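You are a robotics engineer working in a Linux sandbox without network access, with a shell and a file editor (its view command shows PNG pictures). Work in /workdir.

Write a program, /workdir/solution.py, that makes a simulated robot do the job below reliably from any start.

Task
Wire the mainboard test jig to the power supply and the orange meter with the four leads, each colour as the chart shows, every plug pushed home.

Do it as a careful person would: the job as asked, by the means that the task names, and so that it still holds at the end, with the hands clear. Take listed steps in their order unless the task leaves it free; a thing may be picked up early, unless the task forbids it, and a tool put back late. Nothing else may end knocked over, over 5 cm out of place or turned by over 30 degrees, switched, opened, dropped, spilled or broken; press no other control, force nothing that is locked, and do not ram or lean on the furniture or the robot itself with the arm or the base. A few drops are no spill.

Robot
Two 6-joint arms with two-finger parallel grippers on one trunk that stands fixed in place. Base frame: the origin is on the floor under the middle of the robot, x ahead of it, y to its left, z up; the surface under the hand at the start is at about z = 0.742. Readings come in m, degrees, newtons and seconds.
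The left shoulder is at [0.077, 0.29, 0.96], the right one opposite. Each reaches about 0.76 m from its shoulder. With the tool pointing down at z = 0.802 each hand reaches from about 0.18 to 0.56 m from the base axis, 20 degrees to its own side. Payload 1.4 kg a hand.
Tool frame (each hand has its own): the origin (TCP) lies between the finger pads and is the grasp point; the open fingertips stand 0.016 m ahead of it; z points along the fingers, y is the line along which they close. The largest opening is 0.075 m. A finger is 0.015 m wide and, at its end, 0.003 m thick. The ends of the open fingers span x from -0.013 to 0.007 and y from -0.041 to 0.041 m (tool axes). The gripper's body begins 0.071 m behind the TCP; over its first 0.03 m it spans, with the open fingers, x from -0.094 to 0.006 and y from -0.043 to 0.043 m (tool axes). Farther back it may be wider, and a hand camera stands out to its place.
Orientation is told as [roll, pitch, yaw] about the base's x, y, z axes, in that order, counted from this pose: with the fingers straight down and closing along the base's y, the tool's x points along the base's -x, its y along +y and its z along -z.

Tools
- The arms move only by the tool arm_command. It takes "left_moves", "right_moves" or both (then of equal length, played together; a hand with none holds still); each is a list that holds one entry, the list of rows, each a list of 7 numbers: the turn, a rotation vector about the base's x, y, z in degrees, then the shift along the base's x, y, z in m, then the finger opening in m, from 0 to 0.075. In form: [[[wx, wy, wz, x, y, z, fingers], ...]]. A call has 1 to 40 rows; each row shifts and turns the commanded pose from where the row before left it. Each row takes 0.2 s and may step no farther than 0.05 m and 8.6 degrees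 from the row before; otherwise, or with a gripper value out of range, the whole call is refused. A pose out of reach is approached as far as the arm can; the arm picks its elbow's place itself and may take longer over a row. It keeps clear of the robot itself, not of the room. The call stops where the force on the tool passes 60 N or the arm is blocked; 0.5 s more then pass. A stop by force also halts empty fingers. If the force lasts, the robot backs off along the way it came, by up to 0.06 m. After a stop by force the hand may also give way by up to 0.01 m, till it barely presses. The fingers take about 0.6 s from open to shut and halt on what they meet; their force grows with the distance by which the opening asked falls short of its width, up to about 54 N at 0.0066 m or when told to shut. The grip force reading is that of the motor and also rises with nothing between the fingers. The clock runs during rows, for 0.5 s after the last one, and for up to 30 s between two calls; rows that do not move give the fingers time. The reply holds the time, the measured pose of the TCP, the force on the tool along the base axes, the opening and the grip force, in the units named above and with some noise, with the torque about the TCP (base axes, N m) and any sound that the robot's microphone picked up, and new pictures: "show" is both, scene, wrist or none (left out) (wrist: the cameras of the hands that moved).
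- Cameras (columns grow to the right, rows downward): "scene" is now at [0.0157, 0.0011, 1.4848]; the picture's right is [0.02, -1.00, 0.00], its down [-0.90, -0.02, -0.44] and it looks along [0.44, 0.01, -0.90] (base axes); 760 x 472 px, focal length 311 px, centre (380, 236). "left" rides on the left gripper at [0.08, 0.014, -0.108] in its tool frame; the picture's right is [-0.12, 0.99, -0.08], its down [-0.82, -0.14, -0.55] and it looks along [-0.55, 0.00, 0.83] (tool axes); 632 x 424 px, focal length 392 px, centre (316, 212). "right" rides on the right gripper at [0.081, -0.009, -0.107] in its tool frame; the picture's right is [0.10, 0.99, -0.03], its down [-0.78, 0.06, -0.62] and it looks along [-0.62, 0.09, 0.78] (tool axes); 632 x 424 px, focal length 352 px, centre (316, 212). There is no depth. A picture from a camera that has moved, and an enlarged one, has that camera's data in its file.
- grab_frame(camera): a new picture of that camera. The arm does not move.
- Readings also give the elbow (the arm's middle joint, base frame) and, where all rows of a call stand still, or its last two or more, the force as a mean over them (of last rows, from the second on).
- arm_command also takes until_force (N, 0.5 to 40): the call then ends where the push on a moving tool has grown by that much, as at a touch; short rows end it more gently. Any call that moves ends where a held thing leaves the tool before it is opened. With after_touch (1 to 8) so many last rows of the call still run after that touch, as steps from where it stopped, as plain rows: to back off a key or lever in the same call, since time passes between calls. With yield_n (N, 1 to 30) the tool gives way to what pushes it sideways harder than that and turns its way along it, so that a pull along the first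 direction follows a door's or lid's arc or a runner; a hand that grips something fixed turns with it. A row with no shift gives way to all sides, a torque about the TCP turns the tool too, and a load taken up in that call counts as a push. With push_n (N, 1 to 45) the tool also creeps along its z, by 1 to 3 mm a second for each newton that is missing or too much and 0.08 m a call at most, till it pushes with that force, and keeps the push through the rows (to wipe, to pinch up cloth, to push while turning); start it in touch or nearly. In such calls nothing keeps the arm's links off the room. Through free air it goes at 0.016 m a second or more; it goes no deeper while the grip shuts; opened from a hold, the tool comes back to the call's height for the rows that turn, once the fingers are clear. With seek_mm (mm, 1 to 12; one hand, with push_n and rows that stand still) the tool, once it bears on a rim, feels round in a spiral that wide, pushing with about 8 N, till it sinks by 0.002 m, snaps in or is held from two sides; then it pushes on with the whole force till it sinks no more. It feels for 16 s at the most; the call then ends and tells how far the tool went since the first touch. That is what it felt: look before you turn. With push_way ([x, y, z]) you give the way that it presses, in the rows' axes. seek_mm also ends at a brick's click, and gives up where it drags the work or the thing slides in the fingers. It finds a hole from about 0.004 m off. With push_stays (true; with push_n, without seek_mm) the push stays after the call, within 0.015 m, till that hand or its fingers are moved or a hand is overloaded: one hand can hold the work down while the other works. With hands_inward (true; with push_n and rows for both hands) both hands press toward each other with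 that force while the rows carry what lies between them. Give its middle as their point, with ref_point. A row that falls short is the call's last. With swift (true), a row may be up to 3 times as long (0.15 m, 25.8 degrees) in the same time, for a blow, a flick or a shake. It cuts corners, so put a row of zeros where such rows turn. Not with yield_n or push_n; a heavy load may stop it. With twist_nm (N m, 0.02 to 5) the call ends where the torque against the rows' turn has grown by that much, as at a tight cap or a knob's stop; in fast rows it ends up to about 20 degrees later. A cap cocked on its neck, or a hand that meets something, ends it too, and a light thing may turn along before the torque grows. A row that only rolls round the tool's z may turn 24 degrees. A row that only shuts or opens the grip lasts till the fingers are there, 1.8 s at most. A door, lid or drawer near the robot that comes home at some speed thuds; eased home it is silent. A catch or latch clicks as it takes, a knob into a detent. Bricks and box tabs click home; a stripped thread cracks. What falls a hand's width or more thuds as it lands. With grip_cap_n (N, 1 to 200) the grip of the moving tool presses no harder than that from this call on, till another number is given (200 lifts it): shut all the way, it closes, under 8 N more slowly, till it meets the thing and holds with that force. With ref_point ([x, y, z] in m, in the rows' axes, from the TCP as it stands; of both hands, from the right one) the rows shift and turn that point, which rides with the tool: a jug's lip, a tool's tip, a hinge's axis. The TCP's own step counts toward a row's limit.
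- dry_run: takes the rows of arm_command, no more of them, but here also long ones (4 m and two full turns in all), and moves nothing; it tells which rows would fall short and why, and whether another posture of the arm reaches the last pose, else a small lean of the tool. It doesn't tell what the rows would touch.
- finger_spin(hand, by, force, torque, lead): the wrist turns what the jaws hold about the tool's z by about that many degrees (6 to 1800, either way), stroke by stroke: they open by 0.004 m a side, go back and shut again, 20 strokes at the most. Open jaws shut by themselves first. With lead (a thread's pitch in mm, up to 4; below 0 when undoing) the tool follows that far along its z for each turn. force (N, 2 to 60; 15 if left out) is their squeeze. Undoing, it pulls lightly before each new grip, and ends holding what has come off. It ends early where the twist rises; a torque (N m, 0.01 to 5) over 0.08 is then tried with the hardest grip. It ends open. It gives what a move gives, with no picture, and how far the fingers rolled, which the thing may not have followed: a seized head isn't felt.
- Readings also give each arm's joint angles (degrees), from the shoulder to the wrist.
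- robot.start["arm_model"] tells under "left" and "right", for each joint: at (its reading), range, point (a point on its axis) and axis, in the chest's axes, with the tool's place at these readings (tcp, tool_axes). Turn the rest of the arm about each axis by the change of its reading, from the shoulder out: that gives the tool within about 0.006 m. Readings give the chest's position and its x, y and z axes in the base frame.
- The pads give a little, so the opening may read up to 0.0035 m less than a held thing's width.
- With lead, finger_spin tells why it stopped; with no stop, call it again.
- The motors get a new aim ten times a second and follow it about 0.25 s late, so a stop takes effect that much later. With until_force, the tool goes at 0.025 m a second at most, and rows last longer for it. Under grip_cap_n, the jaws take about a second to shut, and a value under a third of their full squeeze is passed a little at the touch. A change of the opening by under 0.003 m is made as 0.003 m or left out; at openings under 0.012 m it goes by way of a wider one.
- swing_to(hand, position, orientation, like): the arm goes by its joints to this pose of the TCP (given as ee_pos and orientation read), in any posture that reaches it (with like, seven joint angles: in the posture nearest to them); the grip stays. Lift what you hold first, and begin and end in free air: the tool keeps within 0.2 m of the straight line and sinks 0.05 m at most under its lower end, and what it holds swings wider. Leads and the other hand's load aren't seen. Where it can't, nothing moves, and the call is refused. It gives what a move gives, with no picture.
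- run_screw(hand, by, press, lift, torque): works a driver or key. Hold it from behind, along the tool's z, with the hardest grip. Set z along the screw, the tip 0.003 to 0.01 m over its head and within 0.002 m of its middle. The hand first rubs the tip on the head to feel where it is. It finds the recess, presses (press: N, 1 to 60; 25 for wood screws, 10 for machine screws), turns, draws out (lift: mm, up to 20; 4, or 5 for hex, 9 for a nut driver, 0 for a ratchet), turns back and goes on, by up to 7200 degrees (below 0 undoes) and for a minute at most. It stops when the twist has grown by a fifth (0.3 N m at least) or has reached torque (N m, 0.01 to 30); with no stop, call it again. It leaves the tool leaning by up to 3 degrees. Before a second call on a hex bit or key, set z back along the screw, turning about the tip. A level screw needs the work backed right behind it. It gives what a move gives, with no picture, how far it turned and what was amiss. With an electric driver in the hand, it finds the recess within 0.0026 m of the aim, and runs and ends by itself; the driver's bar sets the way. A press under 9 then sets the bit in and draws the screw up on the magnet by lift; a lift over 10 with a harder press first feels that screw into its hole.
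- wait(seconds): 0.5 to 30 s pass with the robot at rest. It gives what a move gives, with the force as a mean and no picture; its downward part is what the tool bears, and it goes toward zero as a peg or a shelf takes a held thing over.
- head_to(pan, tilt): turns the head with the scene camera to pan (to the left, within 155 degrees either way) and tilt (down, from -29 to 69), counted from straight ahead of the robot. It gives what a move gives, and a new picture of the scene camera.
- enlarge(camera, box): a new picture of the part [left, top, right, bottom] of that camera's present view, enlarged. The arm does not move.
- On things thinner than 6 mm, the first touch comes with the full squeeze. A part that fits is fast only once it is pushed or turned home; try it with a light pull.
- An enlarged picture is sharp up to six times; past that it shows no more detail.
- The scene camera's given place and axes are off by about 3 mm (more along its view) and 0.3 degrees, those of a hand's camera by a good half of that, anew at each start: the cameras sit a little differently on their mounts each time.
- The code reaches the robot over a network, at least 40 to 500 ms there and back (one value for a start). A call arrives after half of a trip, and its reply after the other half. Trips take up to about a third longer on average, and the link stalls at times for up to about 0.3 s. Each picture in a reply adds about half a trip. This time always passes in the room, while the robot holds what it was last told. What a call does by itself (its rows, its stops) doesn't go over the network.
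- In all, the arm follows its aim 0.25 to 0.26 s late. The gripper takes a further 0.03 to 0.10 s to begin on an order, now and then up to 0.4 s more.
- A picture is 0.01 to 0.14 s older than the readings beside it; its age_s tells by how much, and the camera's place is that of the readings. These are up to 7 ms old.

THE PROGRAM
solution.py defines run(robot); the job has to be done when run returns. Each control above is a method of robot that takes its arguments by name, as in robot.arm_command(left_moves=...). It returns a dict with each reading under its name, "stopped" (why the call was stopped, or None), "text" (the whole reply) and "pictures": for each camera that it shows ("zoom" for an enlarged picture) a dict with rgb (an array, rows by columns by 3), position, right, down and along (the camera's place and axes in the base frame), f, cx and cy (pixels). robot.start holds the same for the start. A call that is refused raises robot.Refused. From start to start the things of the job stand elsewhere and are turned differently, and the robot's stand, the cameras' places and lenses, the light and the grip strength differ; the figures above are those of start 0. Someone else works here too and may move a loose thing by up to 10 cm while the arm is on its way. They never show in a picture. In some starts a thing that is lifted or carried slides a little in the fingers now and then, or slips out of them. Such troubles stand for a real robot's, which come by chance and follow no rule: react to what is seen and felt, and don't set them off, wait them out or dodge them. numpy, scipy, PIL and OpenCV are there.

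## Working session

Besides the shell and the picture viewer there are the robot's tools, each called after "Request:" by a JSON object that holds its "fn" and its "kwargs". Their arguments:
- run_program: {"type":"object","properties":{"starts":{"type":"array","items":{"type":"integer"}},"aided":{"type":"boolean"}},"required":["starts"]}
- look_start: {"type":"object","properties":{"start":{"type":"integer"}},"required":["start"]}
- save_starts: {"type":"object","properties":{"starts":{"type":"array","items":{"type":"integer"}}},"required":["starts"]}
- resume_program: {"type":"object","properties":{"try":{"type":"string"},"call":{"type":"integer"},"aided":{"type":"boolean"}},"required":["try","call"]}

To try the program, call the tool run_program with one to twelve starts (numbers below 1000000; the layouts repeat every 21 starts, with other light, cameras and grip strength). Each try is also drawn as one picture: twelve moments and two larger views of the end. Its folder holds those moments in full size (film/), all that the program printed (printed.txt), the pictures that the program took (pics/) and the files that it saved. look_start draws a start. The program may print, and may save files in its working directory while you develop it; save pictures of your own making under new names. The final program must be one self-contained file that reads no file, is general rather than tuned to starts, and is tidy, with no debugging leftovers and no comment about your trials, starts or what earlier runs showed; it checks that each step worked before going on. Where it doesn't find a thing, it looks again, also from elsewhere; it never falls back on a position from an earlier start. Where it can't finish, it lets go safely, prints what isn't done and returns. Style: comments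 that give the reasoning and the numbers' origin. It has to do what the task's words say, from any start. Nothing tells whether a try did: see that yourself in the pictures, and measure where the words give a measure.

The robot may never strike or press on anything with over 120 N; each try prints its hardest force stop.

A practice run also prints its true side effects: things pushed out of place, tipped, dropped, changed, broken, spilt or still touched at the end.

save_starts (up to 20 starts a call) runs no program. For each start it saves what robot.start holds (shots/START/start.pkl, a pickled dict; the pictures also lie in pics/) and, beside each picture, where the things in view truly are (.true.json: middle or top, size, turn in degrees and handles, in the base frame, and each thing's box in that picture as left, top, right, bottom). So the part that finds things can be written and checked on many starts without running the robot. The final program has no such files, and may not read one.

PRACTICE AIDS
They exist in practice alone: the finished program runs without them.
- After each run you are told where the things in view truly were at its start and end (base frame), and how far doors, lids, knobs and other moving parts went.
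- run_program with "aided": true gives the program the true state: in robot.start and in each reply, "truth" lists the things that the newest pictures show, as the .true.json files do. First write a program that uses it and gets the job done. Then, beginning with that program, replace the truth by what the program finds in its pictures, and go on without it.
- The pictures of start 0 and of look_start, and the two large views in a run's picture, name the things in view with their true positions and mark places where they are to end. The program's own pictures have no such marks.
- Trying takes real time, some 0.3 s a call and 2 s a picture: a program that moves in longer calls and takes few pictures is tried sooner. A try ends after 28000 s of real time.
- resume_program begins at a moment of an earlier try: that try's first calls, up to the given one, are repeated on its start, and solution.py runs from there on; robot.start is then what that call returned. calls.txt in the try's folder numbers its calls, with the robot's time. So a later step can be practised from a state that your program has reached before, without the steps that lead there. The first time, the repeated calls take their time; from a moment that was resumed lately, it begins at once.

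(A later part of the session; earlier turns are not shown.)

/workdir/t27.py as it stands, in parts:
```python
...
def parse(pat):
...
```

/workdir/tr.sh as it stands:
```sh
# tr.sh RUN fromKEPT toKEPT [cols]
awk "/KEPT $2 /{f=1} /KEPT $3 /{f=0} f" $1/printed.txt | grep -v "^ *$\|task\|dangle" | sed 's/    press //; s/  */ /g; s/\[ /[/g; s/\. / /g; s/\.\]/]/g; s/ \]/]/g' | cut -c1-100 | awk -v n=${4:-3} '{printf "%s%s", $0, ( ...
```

View /workdir/view/a.png

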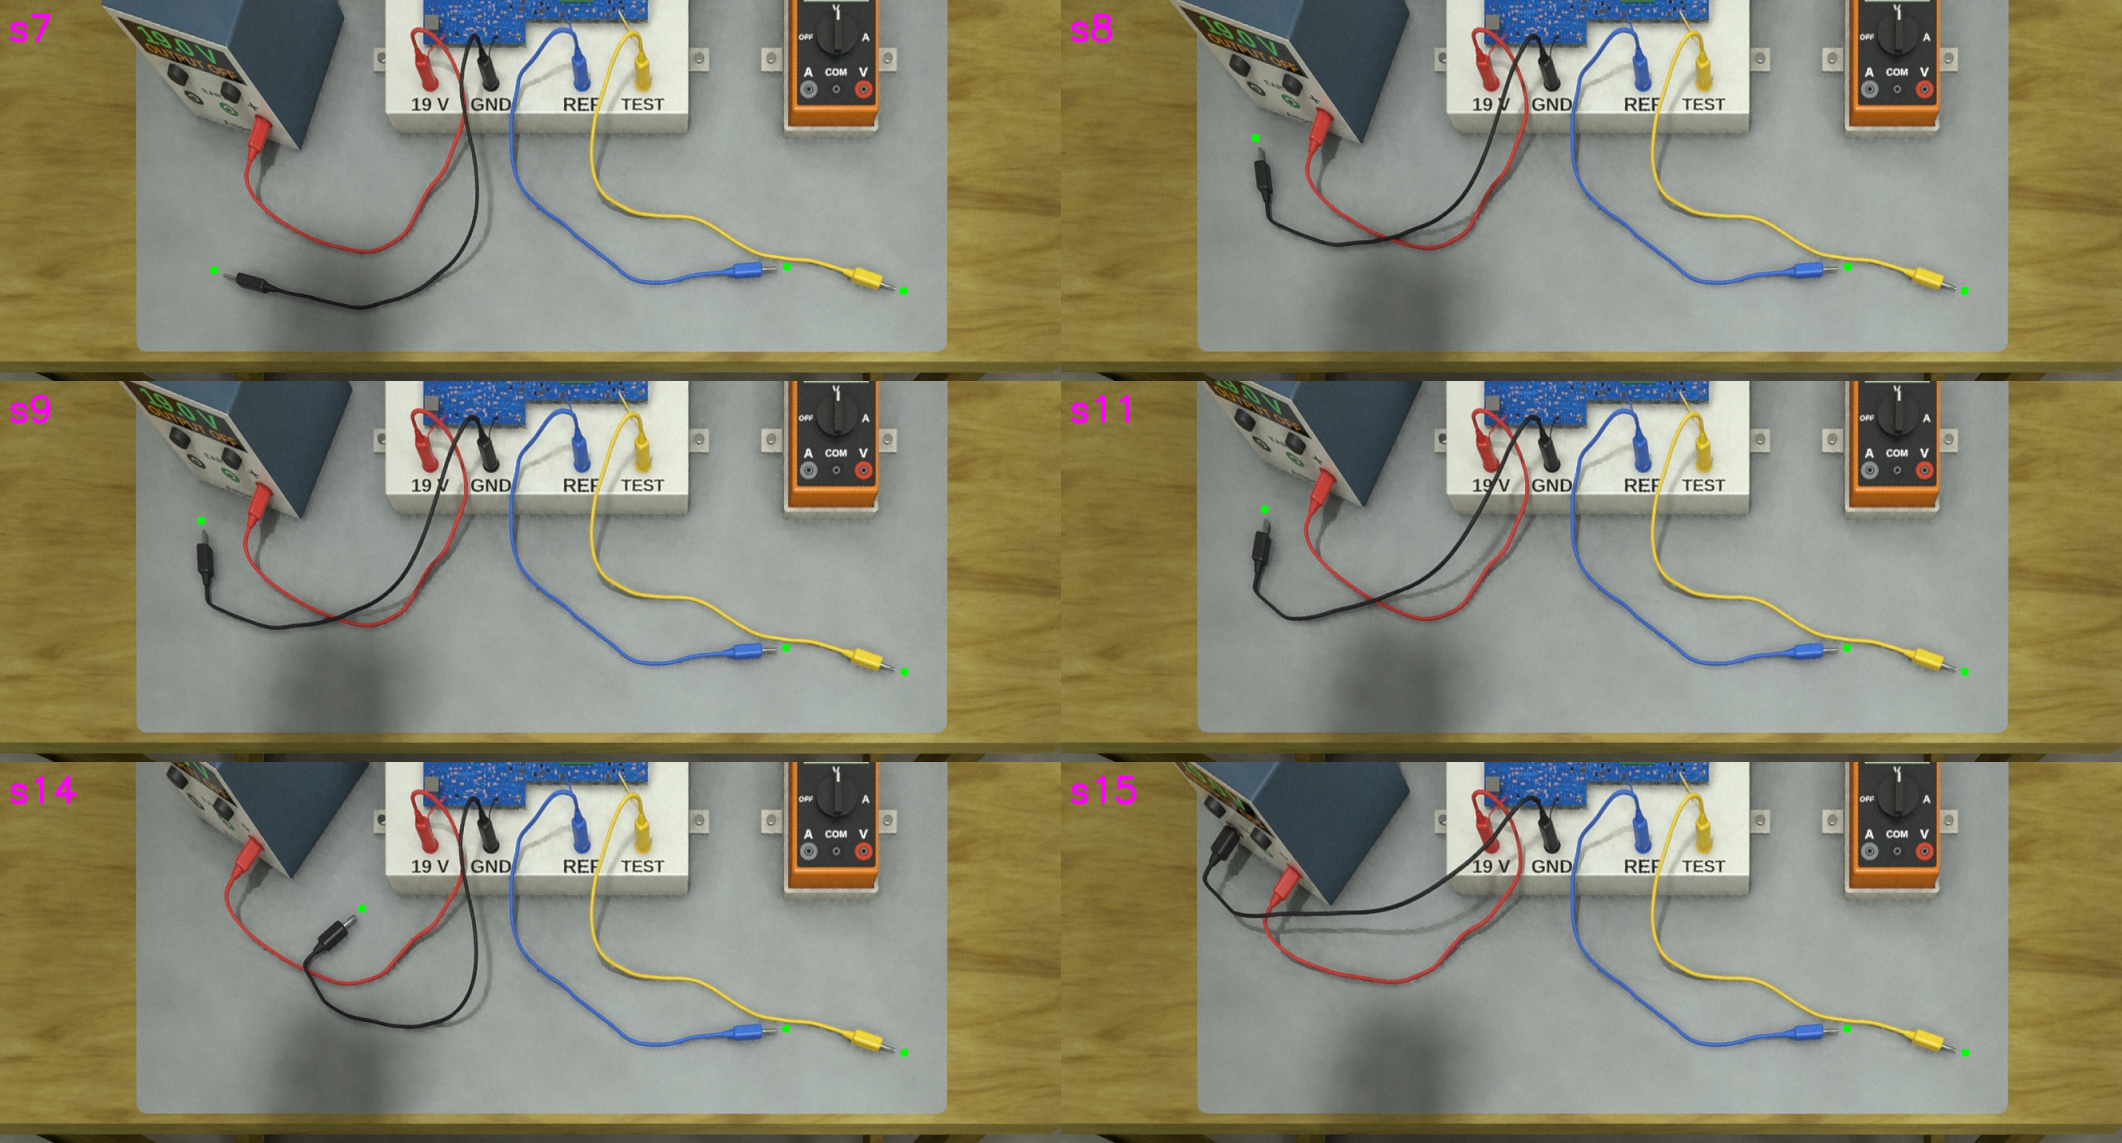

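```bash
cd /workdir && cat dev/off.py; cat t27.py; grep -h "    gap\|    brace" runs/06[3-6]_*/printed.txt runs/071_*/printed.txt | cut -c1-100; grep -c "did not meet the panel" runs/06[3-6]_*/printed.txt runs/071_*/printed.txt | grep -v ":0"
```

```text
import sys,json,glob,os,pickle,time
import numpy as np, cv2
np.set_printoptions(precision=4,suppress=True,linewidth=220)
_src=''.join(open(f).read() for f in sorted(glob.glob('/workdir/src/*.py')))
open('/tmp/all_src.py','w').write(_src)
exec(compile(_src,'/tmp/all_src.py','exec'))
def loadpic(f):
    p=json.load(open(f[:-4]+'.json')); p['rgb']=cv2.imread(f)[...,::-1].copy(); return p
def loadview(f): return View(loadpic(f))
def show(ims,cols=2,out='/workdir/view/a.png',s=1):
    ims=[i if i.ndim==3 else np.dstack([i]*3) for i in ims]
    ims=[np.clip(i,0,255).astype(np.uint8) for i in ims]
    if s!=1: ims=[cv2.resize(i,None,fx=s,fy=s,interpolation=cv2.INTER_AREA if s<1 else cv2.INTER_CUBIC) for i in ims]
    h=max(i.shape[0] for i in ims);w=max(i.shape[1] for i in ims)
    ims=[np.pad(i,((0,h-i.shape[0]),(0,w-i.shape[1]),(0,0))) for i in ims]
    while len(ims)%cols: ims.append(ims[0]*0)
    cv2.imwrite(out,np.vstack([np.hstack(ims[i:i+cols]) for i in range(0,len(ims),cols)])[...,::-1])
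def survey_data(n,run='020'):
    d=f'/workdir/runs/{run}_start{n}'
    Z=[loadview(f) for f in sorted(glob.glob(d+'/pics/*zoom.png'))]
    whole=loadview(sorted(glob.glob(d+'/pics/*scene.png'))[-1])
    log=pickle.load(open(d+'/log.pkl','rb'))
    return whole,Z,log[4][2]['truth']
def shot_truth(n):
    j=json.load(open(glob.glob(f'/workdir/shots/{n%21}/**/*scene*.true.json',recursive=True)[0])); return j if isinstance(j,list) else j.get('things',j)
def bench_of(n):
    whole,Z,truth=survey_data(n)
    b=Bench(None); b.height=np.median([t['foot_top_z'][0] for t in truth if 'plug' in t['name']])
    V=[whole]+Z; b.find_fixtures(V); b.wiring=b.read_chart(V); b.survey(V)
    return b,V,truth
def overlay(b):
    P=b.ground(); im=np.full(P.shape+(3,),200.0)
    for c,m in b.maps.items(): im+=m[...,None]*(np.array(LEAD_COLOURS[c])*140-im)
    im=np.uint8(im)
    for p in b.plugs:
        a=P.pixel(p.middle).astype(int);e=P.pixel(p.middle+0.04*heading(p.azimuth)).astype(int)
        cv2.line(im,tuple(a),tuple(e),(0,160,0),2);cv2.putText(im,'%.2f'%p.score,tuple(a+[0,-15]),0,0.8,(150,0,150),2)
    return im
class FakeRobot:
    class Refused(Exception): pass
    def __init__(s,n): s.start=pickle.load(open(f'/workdir/shots/{n%21}/start.pkl','rb'))
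def fake_arm(n,side):
    class A(Arm):
        fq=Arm.PARK
        @property
        def q(s): return s.fq
        def move(s,path,rest=0): s.path=path; s.fq=path[-1]
    return A(Link(FakeRobot(n)),side)
def scat(x,y,c=None,w=270,h=170,yr=None,line=False):
    im=np.full((h,w,3),255,np.uint8);x=np.asarray(x);y=np.asarray(y);y0,y1=(y.min(),y.max()) if yr is None else (np.median(y)-yr,np.median(y)+yr)
    P=np.c_[10+(w-20)*(x-x.min())/(np.ptp(x)+1e-9),h-14-(h-28)*(y-y0)/(y1-y0+1e-9)].astype(int)
    for i,p in enumerate(P): cv2.circle(im,tuple(p),3,(220,0,0) if c is None or c[i] else (0,0,220),-1)
    if line: cv2.polylines(im,[P.astype(np.int32)],False,(0,0,0))
    cv2.putText(im,'x %.2f..%.2f y %.2f..%.2f'%(x.min(),x.max(),y0,y1),(3,11),0,0.38,(0,0,0));im[-1]=0;im[:,-1]=0;return im
def bench_any(n):
    if n!=10: return bench_of(n or 21)[0]
    V=[loadview(f) for f in sorted(glob.glob(f'/workdir/runs/021_start10/pics/*.png'))[3:12]]
    b=Bench(None);b.height=0.741;b.find_fixtures(V);b.wiring=b.read_chart(V);b.survey(V);return b
def benches():
    if not os.path.exists('/tmp/benches.pkl'):
        B=[bench_any(n) for n in range(11)]
        for b in B: b.views=None
        pickle.dump(B,open('/tmp/benches.pkl','wb'))
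    return pickle.load(open('/tmp/benches.pkl','rb'))
import types
def load_job(path):
    m=types.ModuleType('solmod'); m.__dict__.update(globals()); sys.modules['solmod']=m
    j=pickle.load(open(path,'rb'))
    if hasattr(j,'supply_at_first'): j.bench.supply_home=j.supply_at_first
    return j
def sights(R):
    fs=sorted(glob.glob(R+"/pics/*.png"),key=lambda f:int(os.path.basename(f).split("_")[0]))
    return [(a,b) for a,b in zip(fs,fs[1:]) if ('left' in a or 'right' in a) and 'zoom' in b][4:]
def surveys(R):
    G=[];cur=None
    for f in sorted(glob.glob(R+'/pics/*.png'),key=lambda f:int(os.path.basename(f).split('_')[0])):
        if 'scene' in f: cur=[f]; G.append(cur)
        elif 'zoom' in f and cur is not None: cur.append(f)
        else: cur=None
    return [g for g in G if len(g)>2]
import sys,re,glob,numpy as np
def parse(pat):
    rows=[]
    for R in sorted(glob.glob(pat)):
        cur=None
        for l in open(R+'/printed.txt'):
            m=re.match(r"((?:jig|supply|meter) .*) (red|black|blue|yellow) \[.*\('(left|right)', .*array\(\[(.*)\]\)",l)
            if m: cur=dict(R=R.split('start')[1],name=m[1],side=m[3],ax=float(m[4].split(',')[0]),P=[],snap=None,pushes=0); rows.append(cur)
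            elif cur and l.startswith('    press'): cur['P'].append([float(x) for x in re.findall(r'-?\d+\.?\d*',l)])
            elif cur and 'heard snap' in l and cur['snap'] is None: cur['snap']=len(cur['P'])
            elif cur and l.startswith('    rolls'): cur['pushes']+=1; cur['p0']=len(cur['P']); cur['rolls']=l.split()[1:]
            elif l.startswith('KEPT'):
                if cur: cur['s']=l.split()[1]
                cur=None
    return [r for r in rows if r['P']]
pc=lambda x:np.percentile(x,[10,50,90,100]).round(1)
if __name__=='__main__':
  for run in sys.argv[1:]:
    rows=parse('runs/%s_start*'%run)
    for dev in ('jig','supply','meter'):
        rs=[r for r in rows if dev in r['name']]
        lands=[sum(p[0]==-4 and p[3]==0 for p in r['P']) for r in rs]
        ok=[r for r in rs if r['snap'] is not None and 'p0' in r and r['snap']>=r['p0']]
        Q=[np.array(r['P'])[r['p0']:r['snap']+1] for r in ok]
        print(run,dev,len(rs),'ok',len(ok),'lands',np.bincount(lands),'presses',pc([len(r['P']) for r in rs]),'steps',pc([len(q) for q in Q]),'ax',pc([-q[:,8].min() for q in Q]),'lat',pc([np.abs(q[:,10]).max() for q in Q]),'dz',pc([q[0,7]-q[:,7].min() for q in Q]))
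        print('    ',[(r['R'],r['s'],n) for r,n in zip(rs,lands) if n>=4])
    gap 0.06635861689081657 -0.8933810158232249 [   1.   46.   57.   52.   15. -102.] [-0.028   0.10
    brace True
    gap 0.06654367126328281 -0.9875311633610555 [  3.  30.  74.  75.   8. -66.] [-0.0072  0.067   0.
    brace True
    gap 0.0711530045568319 -0.9949847386085819 [  0.  30.  72.  76.  -0. -85.] [-0.0102  0.0848  0.1
    brace True
    gap 0.03820146923267043 -0.703305352240037 [ 16.  36.  82.  43.  41. -74.] [-0.0287  0.1201  0.1
    brace True
    gap -1.0 -0.9999515500773929 [ 67.  81.  -8. 104.  -1.   8.] [0.0207 0.1158 0.1243]
    brace False
    gap -1.0 -0.9999704820513448 [ 67.  80.  -8. 106.  -2.  69.] [-0.0032  0.0565  0.1243]
    brace False
    gap 0.05451882355954891 -0.7087960444540399 [  1.  57.  43.  52.  36. -91.] [-0.0174  0.0918  0.
    brace True
    gap 0.013347497187079178 -0.6679785746484013 [  2.  60.  40.  44.  34. -85.] [-0.0209  0.1201  0
    brace True
    gap 0.06617828933368397 -0.9913431140791084 [ 48.   5. 105.  71.   6. -87.] [-0.0294  0.0649  0.
    brace True
    gap -1.0 -0.9999606363777537 [ 59.  83.  -8. 107.  -2.  15.] [-0.0252  0.0694  0.1189]
    brace False
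    gap -1.0 -0.9999322501773118 [ 55.  82.  -8. 107.  -2.  58.] [0.0202 0.0547 0.1189]
    brace False
    gap -1.0 -0.9999982216057614 [ 59.  83.  -8. 106.  -2. -26.] [0.0127 0.0873 0.1189]
    brace False
    gap -1.0 -0.9998113655298121 [ 58.  83.  -8. 107.  -0.  42.] [-0.0268  0.0653  0.1189]
    brace False
    gap -1.0 -0.9998908571084517 [ 66.  81.  -9. 104.  -2.  27.] [0.0212 0.1047 0.1242]
    brace False
    gap -1.0 -0.9999289191479848 [ 64.  80.  -9. 106.  -3.  86.] [0.0246 0.0606 0.1242]
    brace False
runs/063_start87/printed.txt:3
runs/064_start87/printed.txt:3
runs/064_start93/printed.txt:1
runs/065_start105/printed.txt:1
runs/065_start89/printed.txt:1
runs/066_start15/printed.txt:1
runs/066_start16/printed.txt:1
runs/071_start34/printed.txt:7
runs/071_start36/printed.txt:6
```

```bash
cd /workdir && grep -H "did not meet the panel\|did not find the hole" runs/06[3-6]_*/printed.txt runs/071_*/printed.txt | cut -c1-90; bash tr.sh runs/071_start36 s16 s17 4 | cut -c1-220
```

```text
runs/063_start87/printed.txt:meter V: the pin did not meet the panel where it should, so t
runs/063_start87/printed.txt:meter V: the pin did not meet the panel where it should, so t
runs/063_start87/printed.txt:meter V: the pin did not meet the panel where it should, so t
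runs/063_start88/printed.txt:meter COM: the pin did not find the hole.
runs/063_start89/printed.txt:supply +: the pin did not find the hole.
runs/064_start87/printed.txt:meter COM: the pin did not meet the panel where it should, so
runs/064_start87/printed.txt:meter COM: the pin did not meet the panel where it should, so
runs/064_start87/printed.txt:meter COM: the pin did not meet the panel where it should, so
runs/064_start93/printed.txt:meter COM: the pin did not meet the panel where it should, so
runs/065_start105/printed.txt:supply -: the pin did not meet the panel where it should, so
runs/065_start89/printed.txt:supply +: the pin did not meet the panel where it should, so 
runs/066_start15/printed.txt:supply -: the pin did not meet the panel where it should, so 
runs/066_start16/printed.txt:supply -: the pin did not meet the panel where it should, so 
runs/071_start34/printed.txt:meter COM: the pin did not meet the panel where it should, so
runs/071_start34/printed.txt:meter COM: the pin did not meet the panel where it should, so
runs/071_start34/printed.txt:meter COM: the pin did not meet the panel where it should, so
runs/071_start34/printed.txt:meter COM: the pin did not meet the panel where it should, so
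runs/071_start34/printed.txt:meter COM: the pin did not meet the panel where it should, so
runs/071_start34/printed.txt:meter COM: the pin did not meet the panel where it should, so
runs/071_start34/printed.txt:meter COM: the pin did not meet the panel where it should, so
runs/071_start36/printed.txt:supply -: the pin did not meet the panel where it should, so 
runs/071_start36/printed.txt:supply -: the pin did not meet the panel where it should, so 
runs/071_start36/printed.txt:supply -: the pin did not meet the panel where it should, so 
runs/071_start36/printed.txt:supply -: the pin did not meet the panel where it should, so 
runs/071_start36/printed.txt:supply -: the pin did not meet the panel where it should, so 
runs/071_start36/printed.txt:meter COM: the pin did not meet the panel where it should, so
KEPT s16 at call 1074 t 0 cpu 160 || meter COM blue [0.28 -0.21] ('right', 0.0, array([0.87, 0 , 0.48])) ||  touch -4 [-0 0.5 -3.7] [0.1, -0.1, 1.9] ||  grip 0.0108 [-0.5 -1 -3.6] [2.8, 3.6, 2.2]
 ring plain 0.69 [2.7 -0.2 0] [1.6 -1.1 0.8] || [-4 0 -10] 0 0 [-4.5 0.9 -10.7] [-1 0 -0] || [-2 0 -10] 0 0 [-2.7 0.8 -10.6] [-1 -1 -0] || [0 0 -10] 0 0 [-2.2 0.6 -10] [-4 0 -1]
[2 0 -10] 0 0 [-1.9 0.4 -8.4] [-5 -0 -3] || [-1.9 0 -10] 2.5 0 [-2.3 -0.3 -8.6] [-4 -0 1] || [-1.9 0 -10] 2.5 0 [-2.3 -0.3 -8.6] [-3 0 1] || [-1.9 0 -8.6] 2.5 0 [-2 0.1 -8.4] [-3 1 -4]
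[-1.9 -0 -7.2] 2.5 0 [-1.1 0.6 -8.4] [-7 1 -7] || [-1.1 0.6 -8.4] 4 0 [-0.7 1 -8.4] [-8 -2 -2] || [-3.4 -0 -7.2] 0 0 [-4.6 0.2 -5.5] [-0 -0 -4] || [-1.9 -0 -7.2] 2.5 0 [-1.7 -1 -7.6] [-3 1 -0]
[-1.9 0.2 -5.8] 2.5 0 [-1.3 -0.7 -7.4] [-7 0 -8] || [-1.3 -0.7 -7.4] 4 0 [-0.6 0.3 -7.2] [-8 -1 -3] || [-3.4 0.2 -5.8] 0 0 [-5.5 0.1 -3.7] [1 -0 -0] || [-1.9 0.2 -5.8] 2.5 0 [-1.6 0.6 -6.5] [-4 -0 1]
[-1.9 0 -4.4] 2.5 0 [-1.4 0.7 -6.4] [-5 -1 -3] || [-1.9 0 -3] 2.5 0 [-1 0.4 -6] [-8 1 -7] || [-1 0.4 -6] 4 0 [-0.3 0.9 -6.1] [-8 0 -4] || [-3.4 0 -3] 0 0 [-6.6 0.1 0.5] [-1 -0 0]
[-1.9 0 -3] 2.5 0 [-1.4 -0.4 -3] [-5 1 -0] || [-1.9 0.2 -1.6] 2.5 0 [-1.3 -0.2 -2.9] [-6 -0 -5] || [-1.9 0.2 -0.2] 2.5 0 [-1.1 -0 -1.1] [-5 0 -5] || [-1.1 -0 -1.1] 4 0 [-0.5 -0 -0.6] [-7 -0 -1]
[-3.4 0.2 -0.2] 0 0 [-4.4 -0.2 2.1] [0 -0 -2] || [-1.9 0.2 -0.2] 2.5 0 [-1.1 0.5 -0] [-5 1 -1] || [-1.9 -0 1.2] 2.5 0 [-1 0.4 0.4] [-5 1 -5] || [-1 0.4 0.4] 4 0 [-0.7 0.5 0.3] [-6 -2 -0]
[-3.4 -0 1.2] 0 0 [-4.6 -0.3 3] [1 0 -1] || [-1.9 -0 1.2] 2.5 0 [-0.9 -0 0.4] [-6 0 -4] || [-1.9 -0 2.6] 2.5 0 [-0.9 -0 0.4] [-6 -0 -3] || [-1.9 -0 4] 2.5 0 [-0.9 -0.3 2] [-6 0 -5]
[-1.9 0.1 5.4] 2.5 0 [-1.2 -0.3 4.6] [-5 0 -5] || [-1.2 -0.3 4.6] 4 0 [-0.6 -0.1 4.9] [-7 -1 -2] || [-3.4 0.1 5.4] 0 0 [-2.9 -0.1 6] [-0 -0 2] || [-1.9 0.1 5.4] 2.5 0 [-1.6 0.1 5.2] [-4 -1 -0]
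[-1.9 0.1 6.8] 2.5 0 [-1.1 0.4 5.2] [-5 0 -4] || [-1.9 0.1 8.2] 2.5 0 [-0.9 0.1 5.5] [-7 1 -6] || [-0.9 0.1 5.5] 4 0 [-0 0.4 6.2] [-8 -1 -3] || [-3.4 0.1 8.2] 0 0 [-5.6 0.4 10.1] [-1 0 -3]
[-1.9 0.1 8.2] 2.5 0 [-0.4 -0.5 7.8] [-7 1 -8] || [-1.9 0.3 9.6] 2.5 0 [-0.3 0.2 9] [-8 1 -8] || [-0.3 0.2 9] 4 0 [-0.1 0.5 9.7] [-8 -1 0] || [-3.4 0.3 9.6] 0 0 [-3.4 0.5 10.6] [2 1 -1]
[-1.9 0.3 9.6] 2.5 0 [-1.3 1 10] [-3 -2 2] || [-24 1 10] 0 0 [-21.5 1.6 9.7] [2 -1 -0] || [-4 2.2 -10] 0 0 [-4.1 1.9 -10.3] [-1 0 -1] || [-2 2.2 -10] 0 0 [-1.9 1.9 -10.3] [-2 1 -1]
[0 2.2 -10] 0 0 [-1.5 2.6 -9.3] [-4 0 -5] || [2 2.2 -10] 0 0 [-1.2 2.5 -8] [-6 -0 -6] || [-1.2 2.2 -10] 2.5 0 [-1.5 2.6 -8.3] [-1 -0 4] || [-1.2 2.2 -10] 2.5 0 [-1.5 2.6 -8.3] [-2 -1 3]
[-1.2 2.2 -8.6] 2.5 0 [-0.8 2.8 -8.2] [-6 1 -6] || [-0.8 2.8 -8.2] 4 0 [-0.1 4.2 -8] [-8 0 -2] || [-2.7 2.2 -8.6] 0 0 [-3 3.3 -6.7] [3 -1 2] || [-1.2 2.2 -8.6] 2.5 0 [-1.1 3.7 -7.4] [-3 -0 -1]
[-1.2 1.9 -7.2] 2.5 0 [-0.8 3.9 -7.3] [-4 0 -4] || [-1.2 1.8 -5.8] 2.5 0 [-0.5 3.2 -7.2] [-8 -0 -8] || [-0.5 3.2 -7.2] 4 0 [0.3 4.1 -6.8] [-8 0 -3] || [-2.7 1.8 -5.8] 0 0 [-4.6 2.4 -3.1] [-1 1 -3]
[-1.2 1.8 -5.8] 2.5 0 [-0.8 1.8 -5.7] [-3 -0 -1] || [-1.2 2 -4.4] 2.5 0 [-0.4 2.6 -5.4] [-6 0 -6] || [-0.4 2.6 -5.4] 4 0 [0.1 3 -5.2] [-7 -1 -2] || [-2.7 2 -4.4] 0 0 [-4.5 3.1 -1.9] [1 0 -3]
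[-1.2 2 -4.4] 2.5 0 [-0.7 3.1 -4.6] [-4 -1 1] || [-1.2 1.7 -3] 2.5 0 [-0.4 1.7 -4.9] [-6 1 -5] || [-0.4 1.7 -4.9] 4 0 [0.2 3.1 -4.2] [-7 -2 -0] || [-2.7 1.7 -3] 0 0 [-4.8 2.4 -0.1] [1 -1 -2]
[-1.2 1.7 -3] 2.5 0 [-0.3 1.5 -3.8] [-5 0 -3] || [-1.2 1.9 -1.6] 2.5 0 [-0.3 2.4 -3.5] [-6 1 -6] || [-0.3 2.4 -3.5] 4 0 [0.5 2.2 -3.4] [-8 1 -3] || [-2.7 1.9 -1.6] 0 0 [-4.2 2 -0.6] [1 -0 -2]
[-1.2 1.9 -1.6] 2.5 0 [-0.4 2.7 -2.8] [-6 -2 -2] || [-1.2 1.8 -0.2] 2.5 0 [0 2.2 -2.7] [-8 2 -8] || [0 2.2 -2.7] 4 0 [0.4 2.9 -2.4] [-8 -1 -2] || [-2.7 1.8 -0.2] 0 0 [-3.9 2.8 1.2] [-1 -1 1]
[-1.2 1.8 -0.2] 2.5 0 [-0.2 2.1 -1.7] [-5 -0 -1] || [-1.2 1.8 1.2] 2.5 0 [0.3 2.1 -1.3] [-8 2 -8] || [0.3 2.1 -1.3] 4 0 [0.4 2.9 -1.2] [-8 -1 -2] || [-2.7 1.8 1.2] 0 0 [-5 2.6 3] [0 0 -3]
[-1.2 1.8 1.2] 2.5 0 [-0.3 2.7 -0.7] [-4 1 1] || [-1.2 1.7 2.6] 2.5 0 [-0.1 2.8 -0.6] [-6 0 -5] || [-1.2 1.7 4] 2.5 0 [0.6 2.4 0.4] [-9 0 -8] || [0.6 2.4 0.4] 4 0 [0.7 2.7 0.5] [-7 -1 -1]
[-2.7 1.7 4] 0 0 [-7.1 1.7 7.1] [-1 -0 -4] || [-1.2 1.7 4] 2.5 0 [0.1 1.4 2.5] [-4 0 0] || [-1.2 2.1 5.4] 2.5 0 [0.3 2.1 2.7] [-6 -1 -7] || [0.3 2.1 2.7] 4 0 [1.3 1.6 2.9] [-8 -0 -1]
 rolls -8.0 6.0 || [1.3 1.6 2.9] 5 0 [1.5 1.4 3.2] [-7 -0 -1] || [1.5 1.6 2.9] 6.2 0 [2.4 1.9 3.9] [-8 -0 -2] || [2.4 1.6 2.9] 7.6 0 [2.9 1.8 3.7] [-11 -1 -0]
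[-0.3 1.8 5.5] 1.5 0 [-0.4 1.9 5.3] [-1 -1 2] || [-24 1.9 5.3] 0 0 [-24.6 1.6 7.9] [2 -0 2] || [-4 2.2 2.3] 0 0 [-3.7 2.8 1.6] [-1 1 -4] || [-2 2.2 2.3] 0 0 [-1.1 3 1.2] [-1 0 -2]
[0 2.2 2.3] 0 0 [-0.1 2.8 2] [-4 1 -6] || [2 2.2 2.3] 0 0 [0.3 1.9 2.8] [-5 1 -6] || [4 2.2 2.3] 0 0 [0.4 1.4 4.7] [-4 1 -6] || [0.4 2.2 2.3] 2.5 0 [0.2 2.3 4.5] [-2 -1 4]
[0.4 2.2 2.3] 2.5 0 [0.2 2.3 4.5] [-2 -1 3] || [0.4 2.2 3.7] 2.5 0 [0.6 1.9 4.4] [-5 1 -3] || [0.4 2.2 5.1] 2.5 0 [1 1.6 4.1] [-8 1 -7] || [1 1.6 4.1] 4 0 [1.4 2.3 4.6] [-7 -1 -1]
[-1.1 2.2 5.1] 0 0 [-1.2 3.4 6.3] [1 1 -2] || [0.4 2.2 5.1] 2.5 0 [1.2 2.8 5.2] [-5 0 -3] || [0.4 2.1 6.5] 2.5 0 [1.6 2.8 5.7] [-9 1 -8] || [1.6 2.8 5.7] 4 0 [2 3.7 6.6] [-9 -1 -4]
[-1.1 2.1 6.5] 0 0 [-0.7 3.7 8.1] [0 1 -2] || [0.4 2.1 6.5] 2.5 0 [0.9 3.1 7.2] [-3 1 -2] || [0.4 1.6 7.9] 2.5 0 [1.3 3.1 7.3] [-7 -0 -6] || [1.3 3.1 7.3] 4 0 [2.1 3.9 7.2] [-8 -1 -1]
[-1.1 1.6 7.9] 0 0 [-3.2 2.3 11.8] [-0 1 -4] || [0.4 1.6 7.9] 2.5 0 [2 2.1 7.8] [-6 -0 -1] || [0.4 1.6 9.3] 2.5 0 [2.1 2.2 7.9] [-8 1 -5] || [0.4 1.6 10.7] 2.5 0 [1.7 2.5 9.5] [-5 -0 -5]
[-24 2.5 9.5] 0 0 [-21 2.6 11.1] [1 -1 2] || [-4 -2.2 -10] 0 0 [-4.4 -1.8 -10.1] [-2 0 -2] || [-2 -2.2 -10] 0 0 [-2.2 -1.7 -10.2] [-2 1 1] || [0 -2.2 -10] 0 0 [0.8 -1.7 -10.5] [-2 -0 -3]
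[2 -2.2 -10] 0 0 [2.3 -2 -10.3] [-4 1 -4] || [4 -2.2 -10] 0 0 [2.6 -1.7 -10] [-8 1 -9] || [6 -2.2 -10] 0 0 [3.9 -1.5 -8.8] [-7 2 -8] || [8 -2.2 -10] 0 0 [4.3 -2.1 -7.8] [-7 1 -5]
[4.3 -2.2 -10] 2.5 0 [14.1 -0.8 -16.3] [-1 1 -2] || [10 -2.2 -10] 0 0 [11.1 -1.8 -10.6] [-4 2 -6] || [12 -2.2 -10] 0 0 [11.6 -1.9 -10.7] [-7 1 -7] || [14 -2.2 -10] 0 0 [11.9 -2.3 -10.7] [-8 1 -7]
[-24 -2.2 -10] 0 0 [-22.4 -3.2 -7.8] [2 -1 0] || meter COM: the pin did not meet the panel where it should, so the plug or the panel has shifted. ||  touch 2 [-0.5 -0.2 3] [-0.3, -0.5, 1.7] || 
```

```bash
cd /workdir && cat > t50.py <<'EOF'
from t27 import *
np.set_printoptions(linewidth=200,suppress=True)
rows=sum([parse('runs/%s_start*'%r) for r in ('063','065','066','071')],[])
def landings(r):
    P=np.array(r['P']); out=[]
    for i in np.where((P[:,0]==-4)&(P[:,3]==0)&(P[:,4]==0))[0]:
        L=[];T=[];d=-4;j=i
        while j<len(P):
            if P[j,3]==0 and P[j,0]==d: L.append(P[j]); d+=2
            elif P[j,3]==2.5 and P[j-1,3]==0: T.append((len(L),P[j]))
            else: break
            j+=1
        out.append((np.array(L),T))
    return out
for dev in ('jig','supply','meter'):
    S=[];free=[];last=[];false=0
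    for r in rows:
        if dev not in r['name'] or r['R'] in ('34','87'): continue
        for k,(L,T) in enumerate(landings(r)):
            if not T or T[-1][0]!=len(L): continue
            s=L[-1,5]; false+=len(T)-1
            if k==0: S.append(s)
            for p in L:
                if p[0]<min(s-2.5,1): free.append([p[0]-p[5],p[7]-p[2],-p[8]])
            last.append([L[-1,0]-s,L[-1,7]-L[-1,2],-L[-1,8],T[-1][1][5]-s])
    free=np.array(free);last=np.array(last)
    q=[0,1,10,50,90,99,100]
    print(dev,len(S),'surface',np.percentile(S,q).round(1),'false',false)
    print('  free lag',np.percentile(free[:,0],q).round(1),'along',np.percentile(free[:,1],q).round(1),'sum',np.percentile(free[:,:2].sum(1),q).round(1),'F',np.percentile(free[:,2],q))
    print('  last lag',np.percentile(last[:,0],q).round(1),'along',np.percentile(last[:,1],q).round(1),'sum',np.percentile(last[:,:2].sum(1),q).round(1),'F',np.percentile(last[:,2],q),'gain',np.percentile(last[:,3],q).round(1))
for r in rows:
    if 'supply' in r['name']:
        for k,(L,T) in enumerate(landings(r)[:1]):
            if L[-1,5]>4: print(r['R'],r['s'],r['name'],r['side'],r['ax'],'snap' if r['snap'] else '-',len(landings(r)),' '.join('%.1f/%.1f'%(p[0]-p[5],p[7]-p[2]) for p in L),[round(t[1][5]-t[1][0],1) for t in T])
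EOF
python3 t50.py
```

```text
jig 178 surface [-4.7 -3.2 -1.6 -0.1  1.2  2.7  2.9] false 2
  free lag [-2.5 -1.9 -0.9  0.   0.9  1.7  2.7] along [-1.2 -1.2 -0.7  0.   0.6  1.   1.1] sum [-2.5 -2.3 -1.3  0.   1.3  2.   2.7] F [-2. -1.  0.  1.  2.  3.  3.]
  last lag [2.5 2.5 2.7 3.3 4.  4.4 4.6] along [-0.5  0.1  1.   2.   3.6  4.4  5.2] sum [2.5 3.  4.  5.4 7.2 8.6 9. ] F [1. 1. 2. 3. 5. 6. 6.] gain [-0.5 -0.4 -0.2  0.1  0.4  0.8  0.9]
supply 96 surface [-0.6 -0.   1.3  2.9  5.4  9.  11.3] false 0
  free lag [-2.  -1.8 -0.8  0.1  0.8  1.8  2.4] along [-2.1 -1.6 -0.7  0.   1.   2.1  2.7] sum [-3.4 -2.8 -1.3  0.   1.5  3.   3.7] F [-1.   -0.76  1.    2.    5.    7.    8.  ]
  last lag [2.5 2.5 2.7 3.4 4.1 4.4 4.6] along [-0.8 -0.3  0.9  2.3  3.8  4.9  5.1] sum [2.3 2.5 3.7 5.7 7.3 9.4 9.6] F [ 0.    1.    3.    5.    9.1  14.71 15.  ] gain [-0.9 -0.5 -0.2  0.3  0.7  1.2  1.2]
meter 90 surface [-3.5 -2.8 -1.7 -0.6  1.   2.   2. ] false 4
  free lag [-2.7 -2.1 -0.8  0.1  1.1  2.4  2.9] along [-1.4 -1.3 -0.6  0.   0.7  1.4  1.9] sum [-4.1 -2.9 -1.2  0.2  1.3  3.1  3.8] F [-1.   -0.93  0.    2.    2.    3.    3.  ]
  last lag [2.5 2.6 2.7 3.4 4.1 4.4 4.4] along [-0.8 -0.4  0.6  1.8  3.   3.9  4.4] sum [2.3 2.4 3.7 5.3 6.7 7.8 8.1] F [ 0.  1.  3.  6.  9. 10. 11.] gain [-0.8 -0.6 -0.4  0.   0.4  0.7  0.8]
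72 s8 supply + right -0.77 snap 1 -0.3/-0.1 -0.9/0.2 -1.1/0.3 -1.1/0.7 0.4/1.7 2.1/2.1 3.8/3.8 [np.float64(0.6)]
84 s10 supply + right -0.64 snap 1 0.8/0.9 0.6/-0.3 1.4/-0.5 0.7/-0.8 1.1/-1.1 1.1/-0.5 2.5/1.2 4.3/2.4 [np.float64(0.3)]
84 s11 supply - right -0.64 snap 1 -0.8/0.2 -0.1/-0.5 -0.9/0.6 -1.4/0.0 -0.8/0.4 0.4/0.8 2.1/1.3 3.8/2.8 [np.float64(0.8)]
87 s6 supply + left -0.64 snap 1 0.3/0.6 -0.1/-0.4 0.3/-0.5 0.4/-1.0 0.7/-1.2 2.1/-0.7 3.7/-0.5 [np.float64(-0.2)]
87 s7 supply - left -0.64 snap 1 0.1/0.4 0.1/-0.1 -0.3/-0.2 0.3/-0.4 0.8/0.4 2.1/0.8 3.9/1.0 [np.float64(-0.4)]
89 s7 supply + left -0.64 - 1 0.3/-0.6 -0.2/-0.4 0.5/0.5 0.6/0.8 0.6/0.7 1.5/2.3 3.4/3.8 [np.float64(0.3)]
92 s13 supply + left 0.96 snap 1 0.1/-0.8 0.2/-0.8 0.4/-0.5 0.2/0.0 0.2/-0.2 1.3/-0.3 0.6/-0.4 1.0/-0.1 3.1/0.9 [np.float64(-0.4)]
93 s5 supply - right -0.64 snap 1 -0.2/0.2 0.1/-0.2 0.3/0.0 -0.4/0.3 -0.2/0.5 1.4/1.4 3.2/2.8 [np.float64(0.5)]
108 s7 supply - left -0.64 snap 2 -0.8/-0.1 0.2/1.0 0.7/1.1 0.9/1.6 0.4/1.3 1.3/1.3 2.7/2.5 [np.float64(0.1)]
108 s9 supply + left -0.64 snap 1 1.3/0.1 0.1/-0.5 -0.1/-0.3 -0.2/0.2 -0.4/0.0 0.9/0.7 2.7/1.6 [np.float64(0.3)]
109 s7 supply + right -0.64 snap 1 0.3/1.3 0.4/1.1 0.4/0.8 0.5/1.3 0.9/0.3 2.2/2.7 3.9/4.5 [np.float64(0.3)]
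112 s7 supply + right -0.64 snap 1 -1.1/-0.1 -0.5/0.4 -0.6/-0.2 -0.5/-0.2 -0.4/-0.6 1.0/1.4 2.8/3.4 [np.float64(0.7)]
89 s6 supply + left -0.64 - 3 -0.7/0.5 -0.2/1.6 0.0/2.7 -1.3/1.6 -1.1/1.1 -0.2/2.9 0.8/4.1 2.7/4.1 [np.float64(0.2)]
11 s10 supply + left -0.64 - 1 -0.3/-0.1 0.5/-0.2 -0.4/-0.9 -0.6/-0.8 -0.5/-0.6 1.2/0.7 3.0/2.6 [np.float64(0.2)]
13 s7 supply + left -0.64 snap 1 -0.2/-1.0 -0.8/-0.5 -0.7/-1.4 -0.7/-1.7 -0.1/-0.9 1.6/0.4 3.3/0.8 [np.float64(0.1)]
13 s8 supply - right -0.64 snap 1 0.5/0.4 0.6/0.3 1.2/0.3 0.6/0.1 -0.3/0.1 0.6/0.4 2.1/1.3 3.9/3.2 [np.float64(0.7)]
15 s9 supply - left -0.64 - 3 -0.6/0.6 -1.0/-0.6 -0.1/-0.4 -0.7/0.7 0.1/1.3 1.8/3.2 3.5/3.3 [np.float64(-0.3)]
15 s12 supply + left -0.64 snap 1 -0.7/0.3 -0.4/-0.1 0.0/0.0 -0.5/0.5 -0.8/2.0 0.9/2.5 2.5/3.7 4.4/5.1 [np.float64(0.5)]
17 s6 supply + right -0.77 snap 1 0.3/0.4 -0.1/0.5 0.2/0.4 -0.2/0.1 0.1/0.3 2.0/1.2 3.6/1.7 [np.float64(0.5)]
17 s8 supply - left -0.64 snap 1 1.0/1.5 1.2/1.0 1.3/0.9 1.1/0.5 1.4/1.2 1.0/1.0 2.5/1.7 [np.float64(0.1)]
14 s10 supply + left -0.64 snap 1 -0.6/-0.5 -0.2/-0.6 -0.9/-0.8 -1.2/-0.7 -0.4/-0.7 1.2/0.7 3.0/1.2 [np.float64(0.3)]
34 s8 supply - right -0.64 snap 1 0.8/0.2 0.8/1.6 0.9/0.5 0.0/0.5 0.3/0.2 1.1/1.0 2.2/3.0 4.4/4.7 [np.float64(0.9)]
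35 s7 supply - left -0.64 snap 2 0.4/0.4 0.3/-0.6 -0.3/-0.7 -0.1/-1.5 -0.9/-1.3 0.9/0.0 2.6/0.9 [np.float64(0.3)]
35 s8 supply + left -0.77 snap 1 0.4/0.1 0.5/-0.3 0.1/-0.6 1.5/-0.2 0.6/-0.8 0.8/-0.4 1.8/0.5 3.4/1.5 [np.float64(0.4)]
36 s8 supply - left -0.64 - 1 -0.9/-0.8 -1.3/-1.1 -0.9/0.4 -1.6/0.4 -0.3/0.3 0.9/2.1 0.9/2.1 1.1/2.4 1.2/2.2 1.0/2.1 []
36 s9 supply - left -0.64 - 1 -0.2/0.5 0.2/-0.1 0.4/1.0 0.1/0.3 0.4/1.4 0.8/1.2 0.8/1.7 1.2/2.1 1.5/1.8 1.8/1.8 []
36 s11 supply - left -0.64 - 2 0.8/0.0 0.2/-0.3 0.1/-0.3 0.3/-0.1 0.4/-0.1 1.4/0.3 1.3/0.3 2.1/0.5 2.3/1.5 2.7/1.3 [np.float64(1.1)]
36 s12 supply - left -0.64 - 1 0.2/-0.5 -0.3/-0.9 -0.6/-1.0 -1.0/-0.2 -0.4/-0.4 0.9/0.4 2.0/1.4 1.9/2.0 1.7/1.8 1.9/2.1 []
36 s14 supply - left -0.64 - 3 -0.3/-0.5 0.1/0.8 0.6/0.6 0.3/0.3 1.3/1.4 1.9/1.4 3.2/2.2 [np.float64(0.9)]
```

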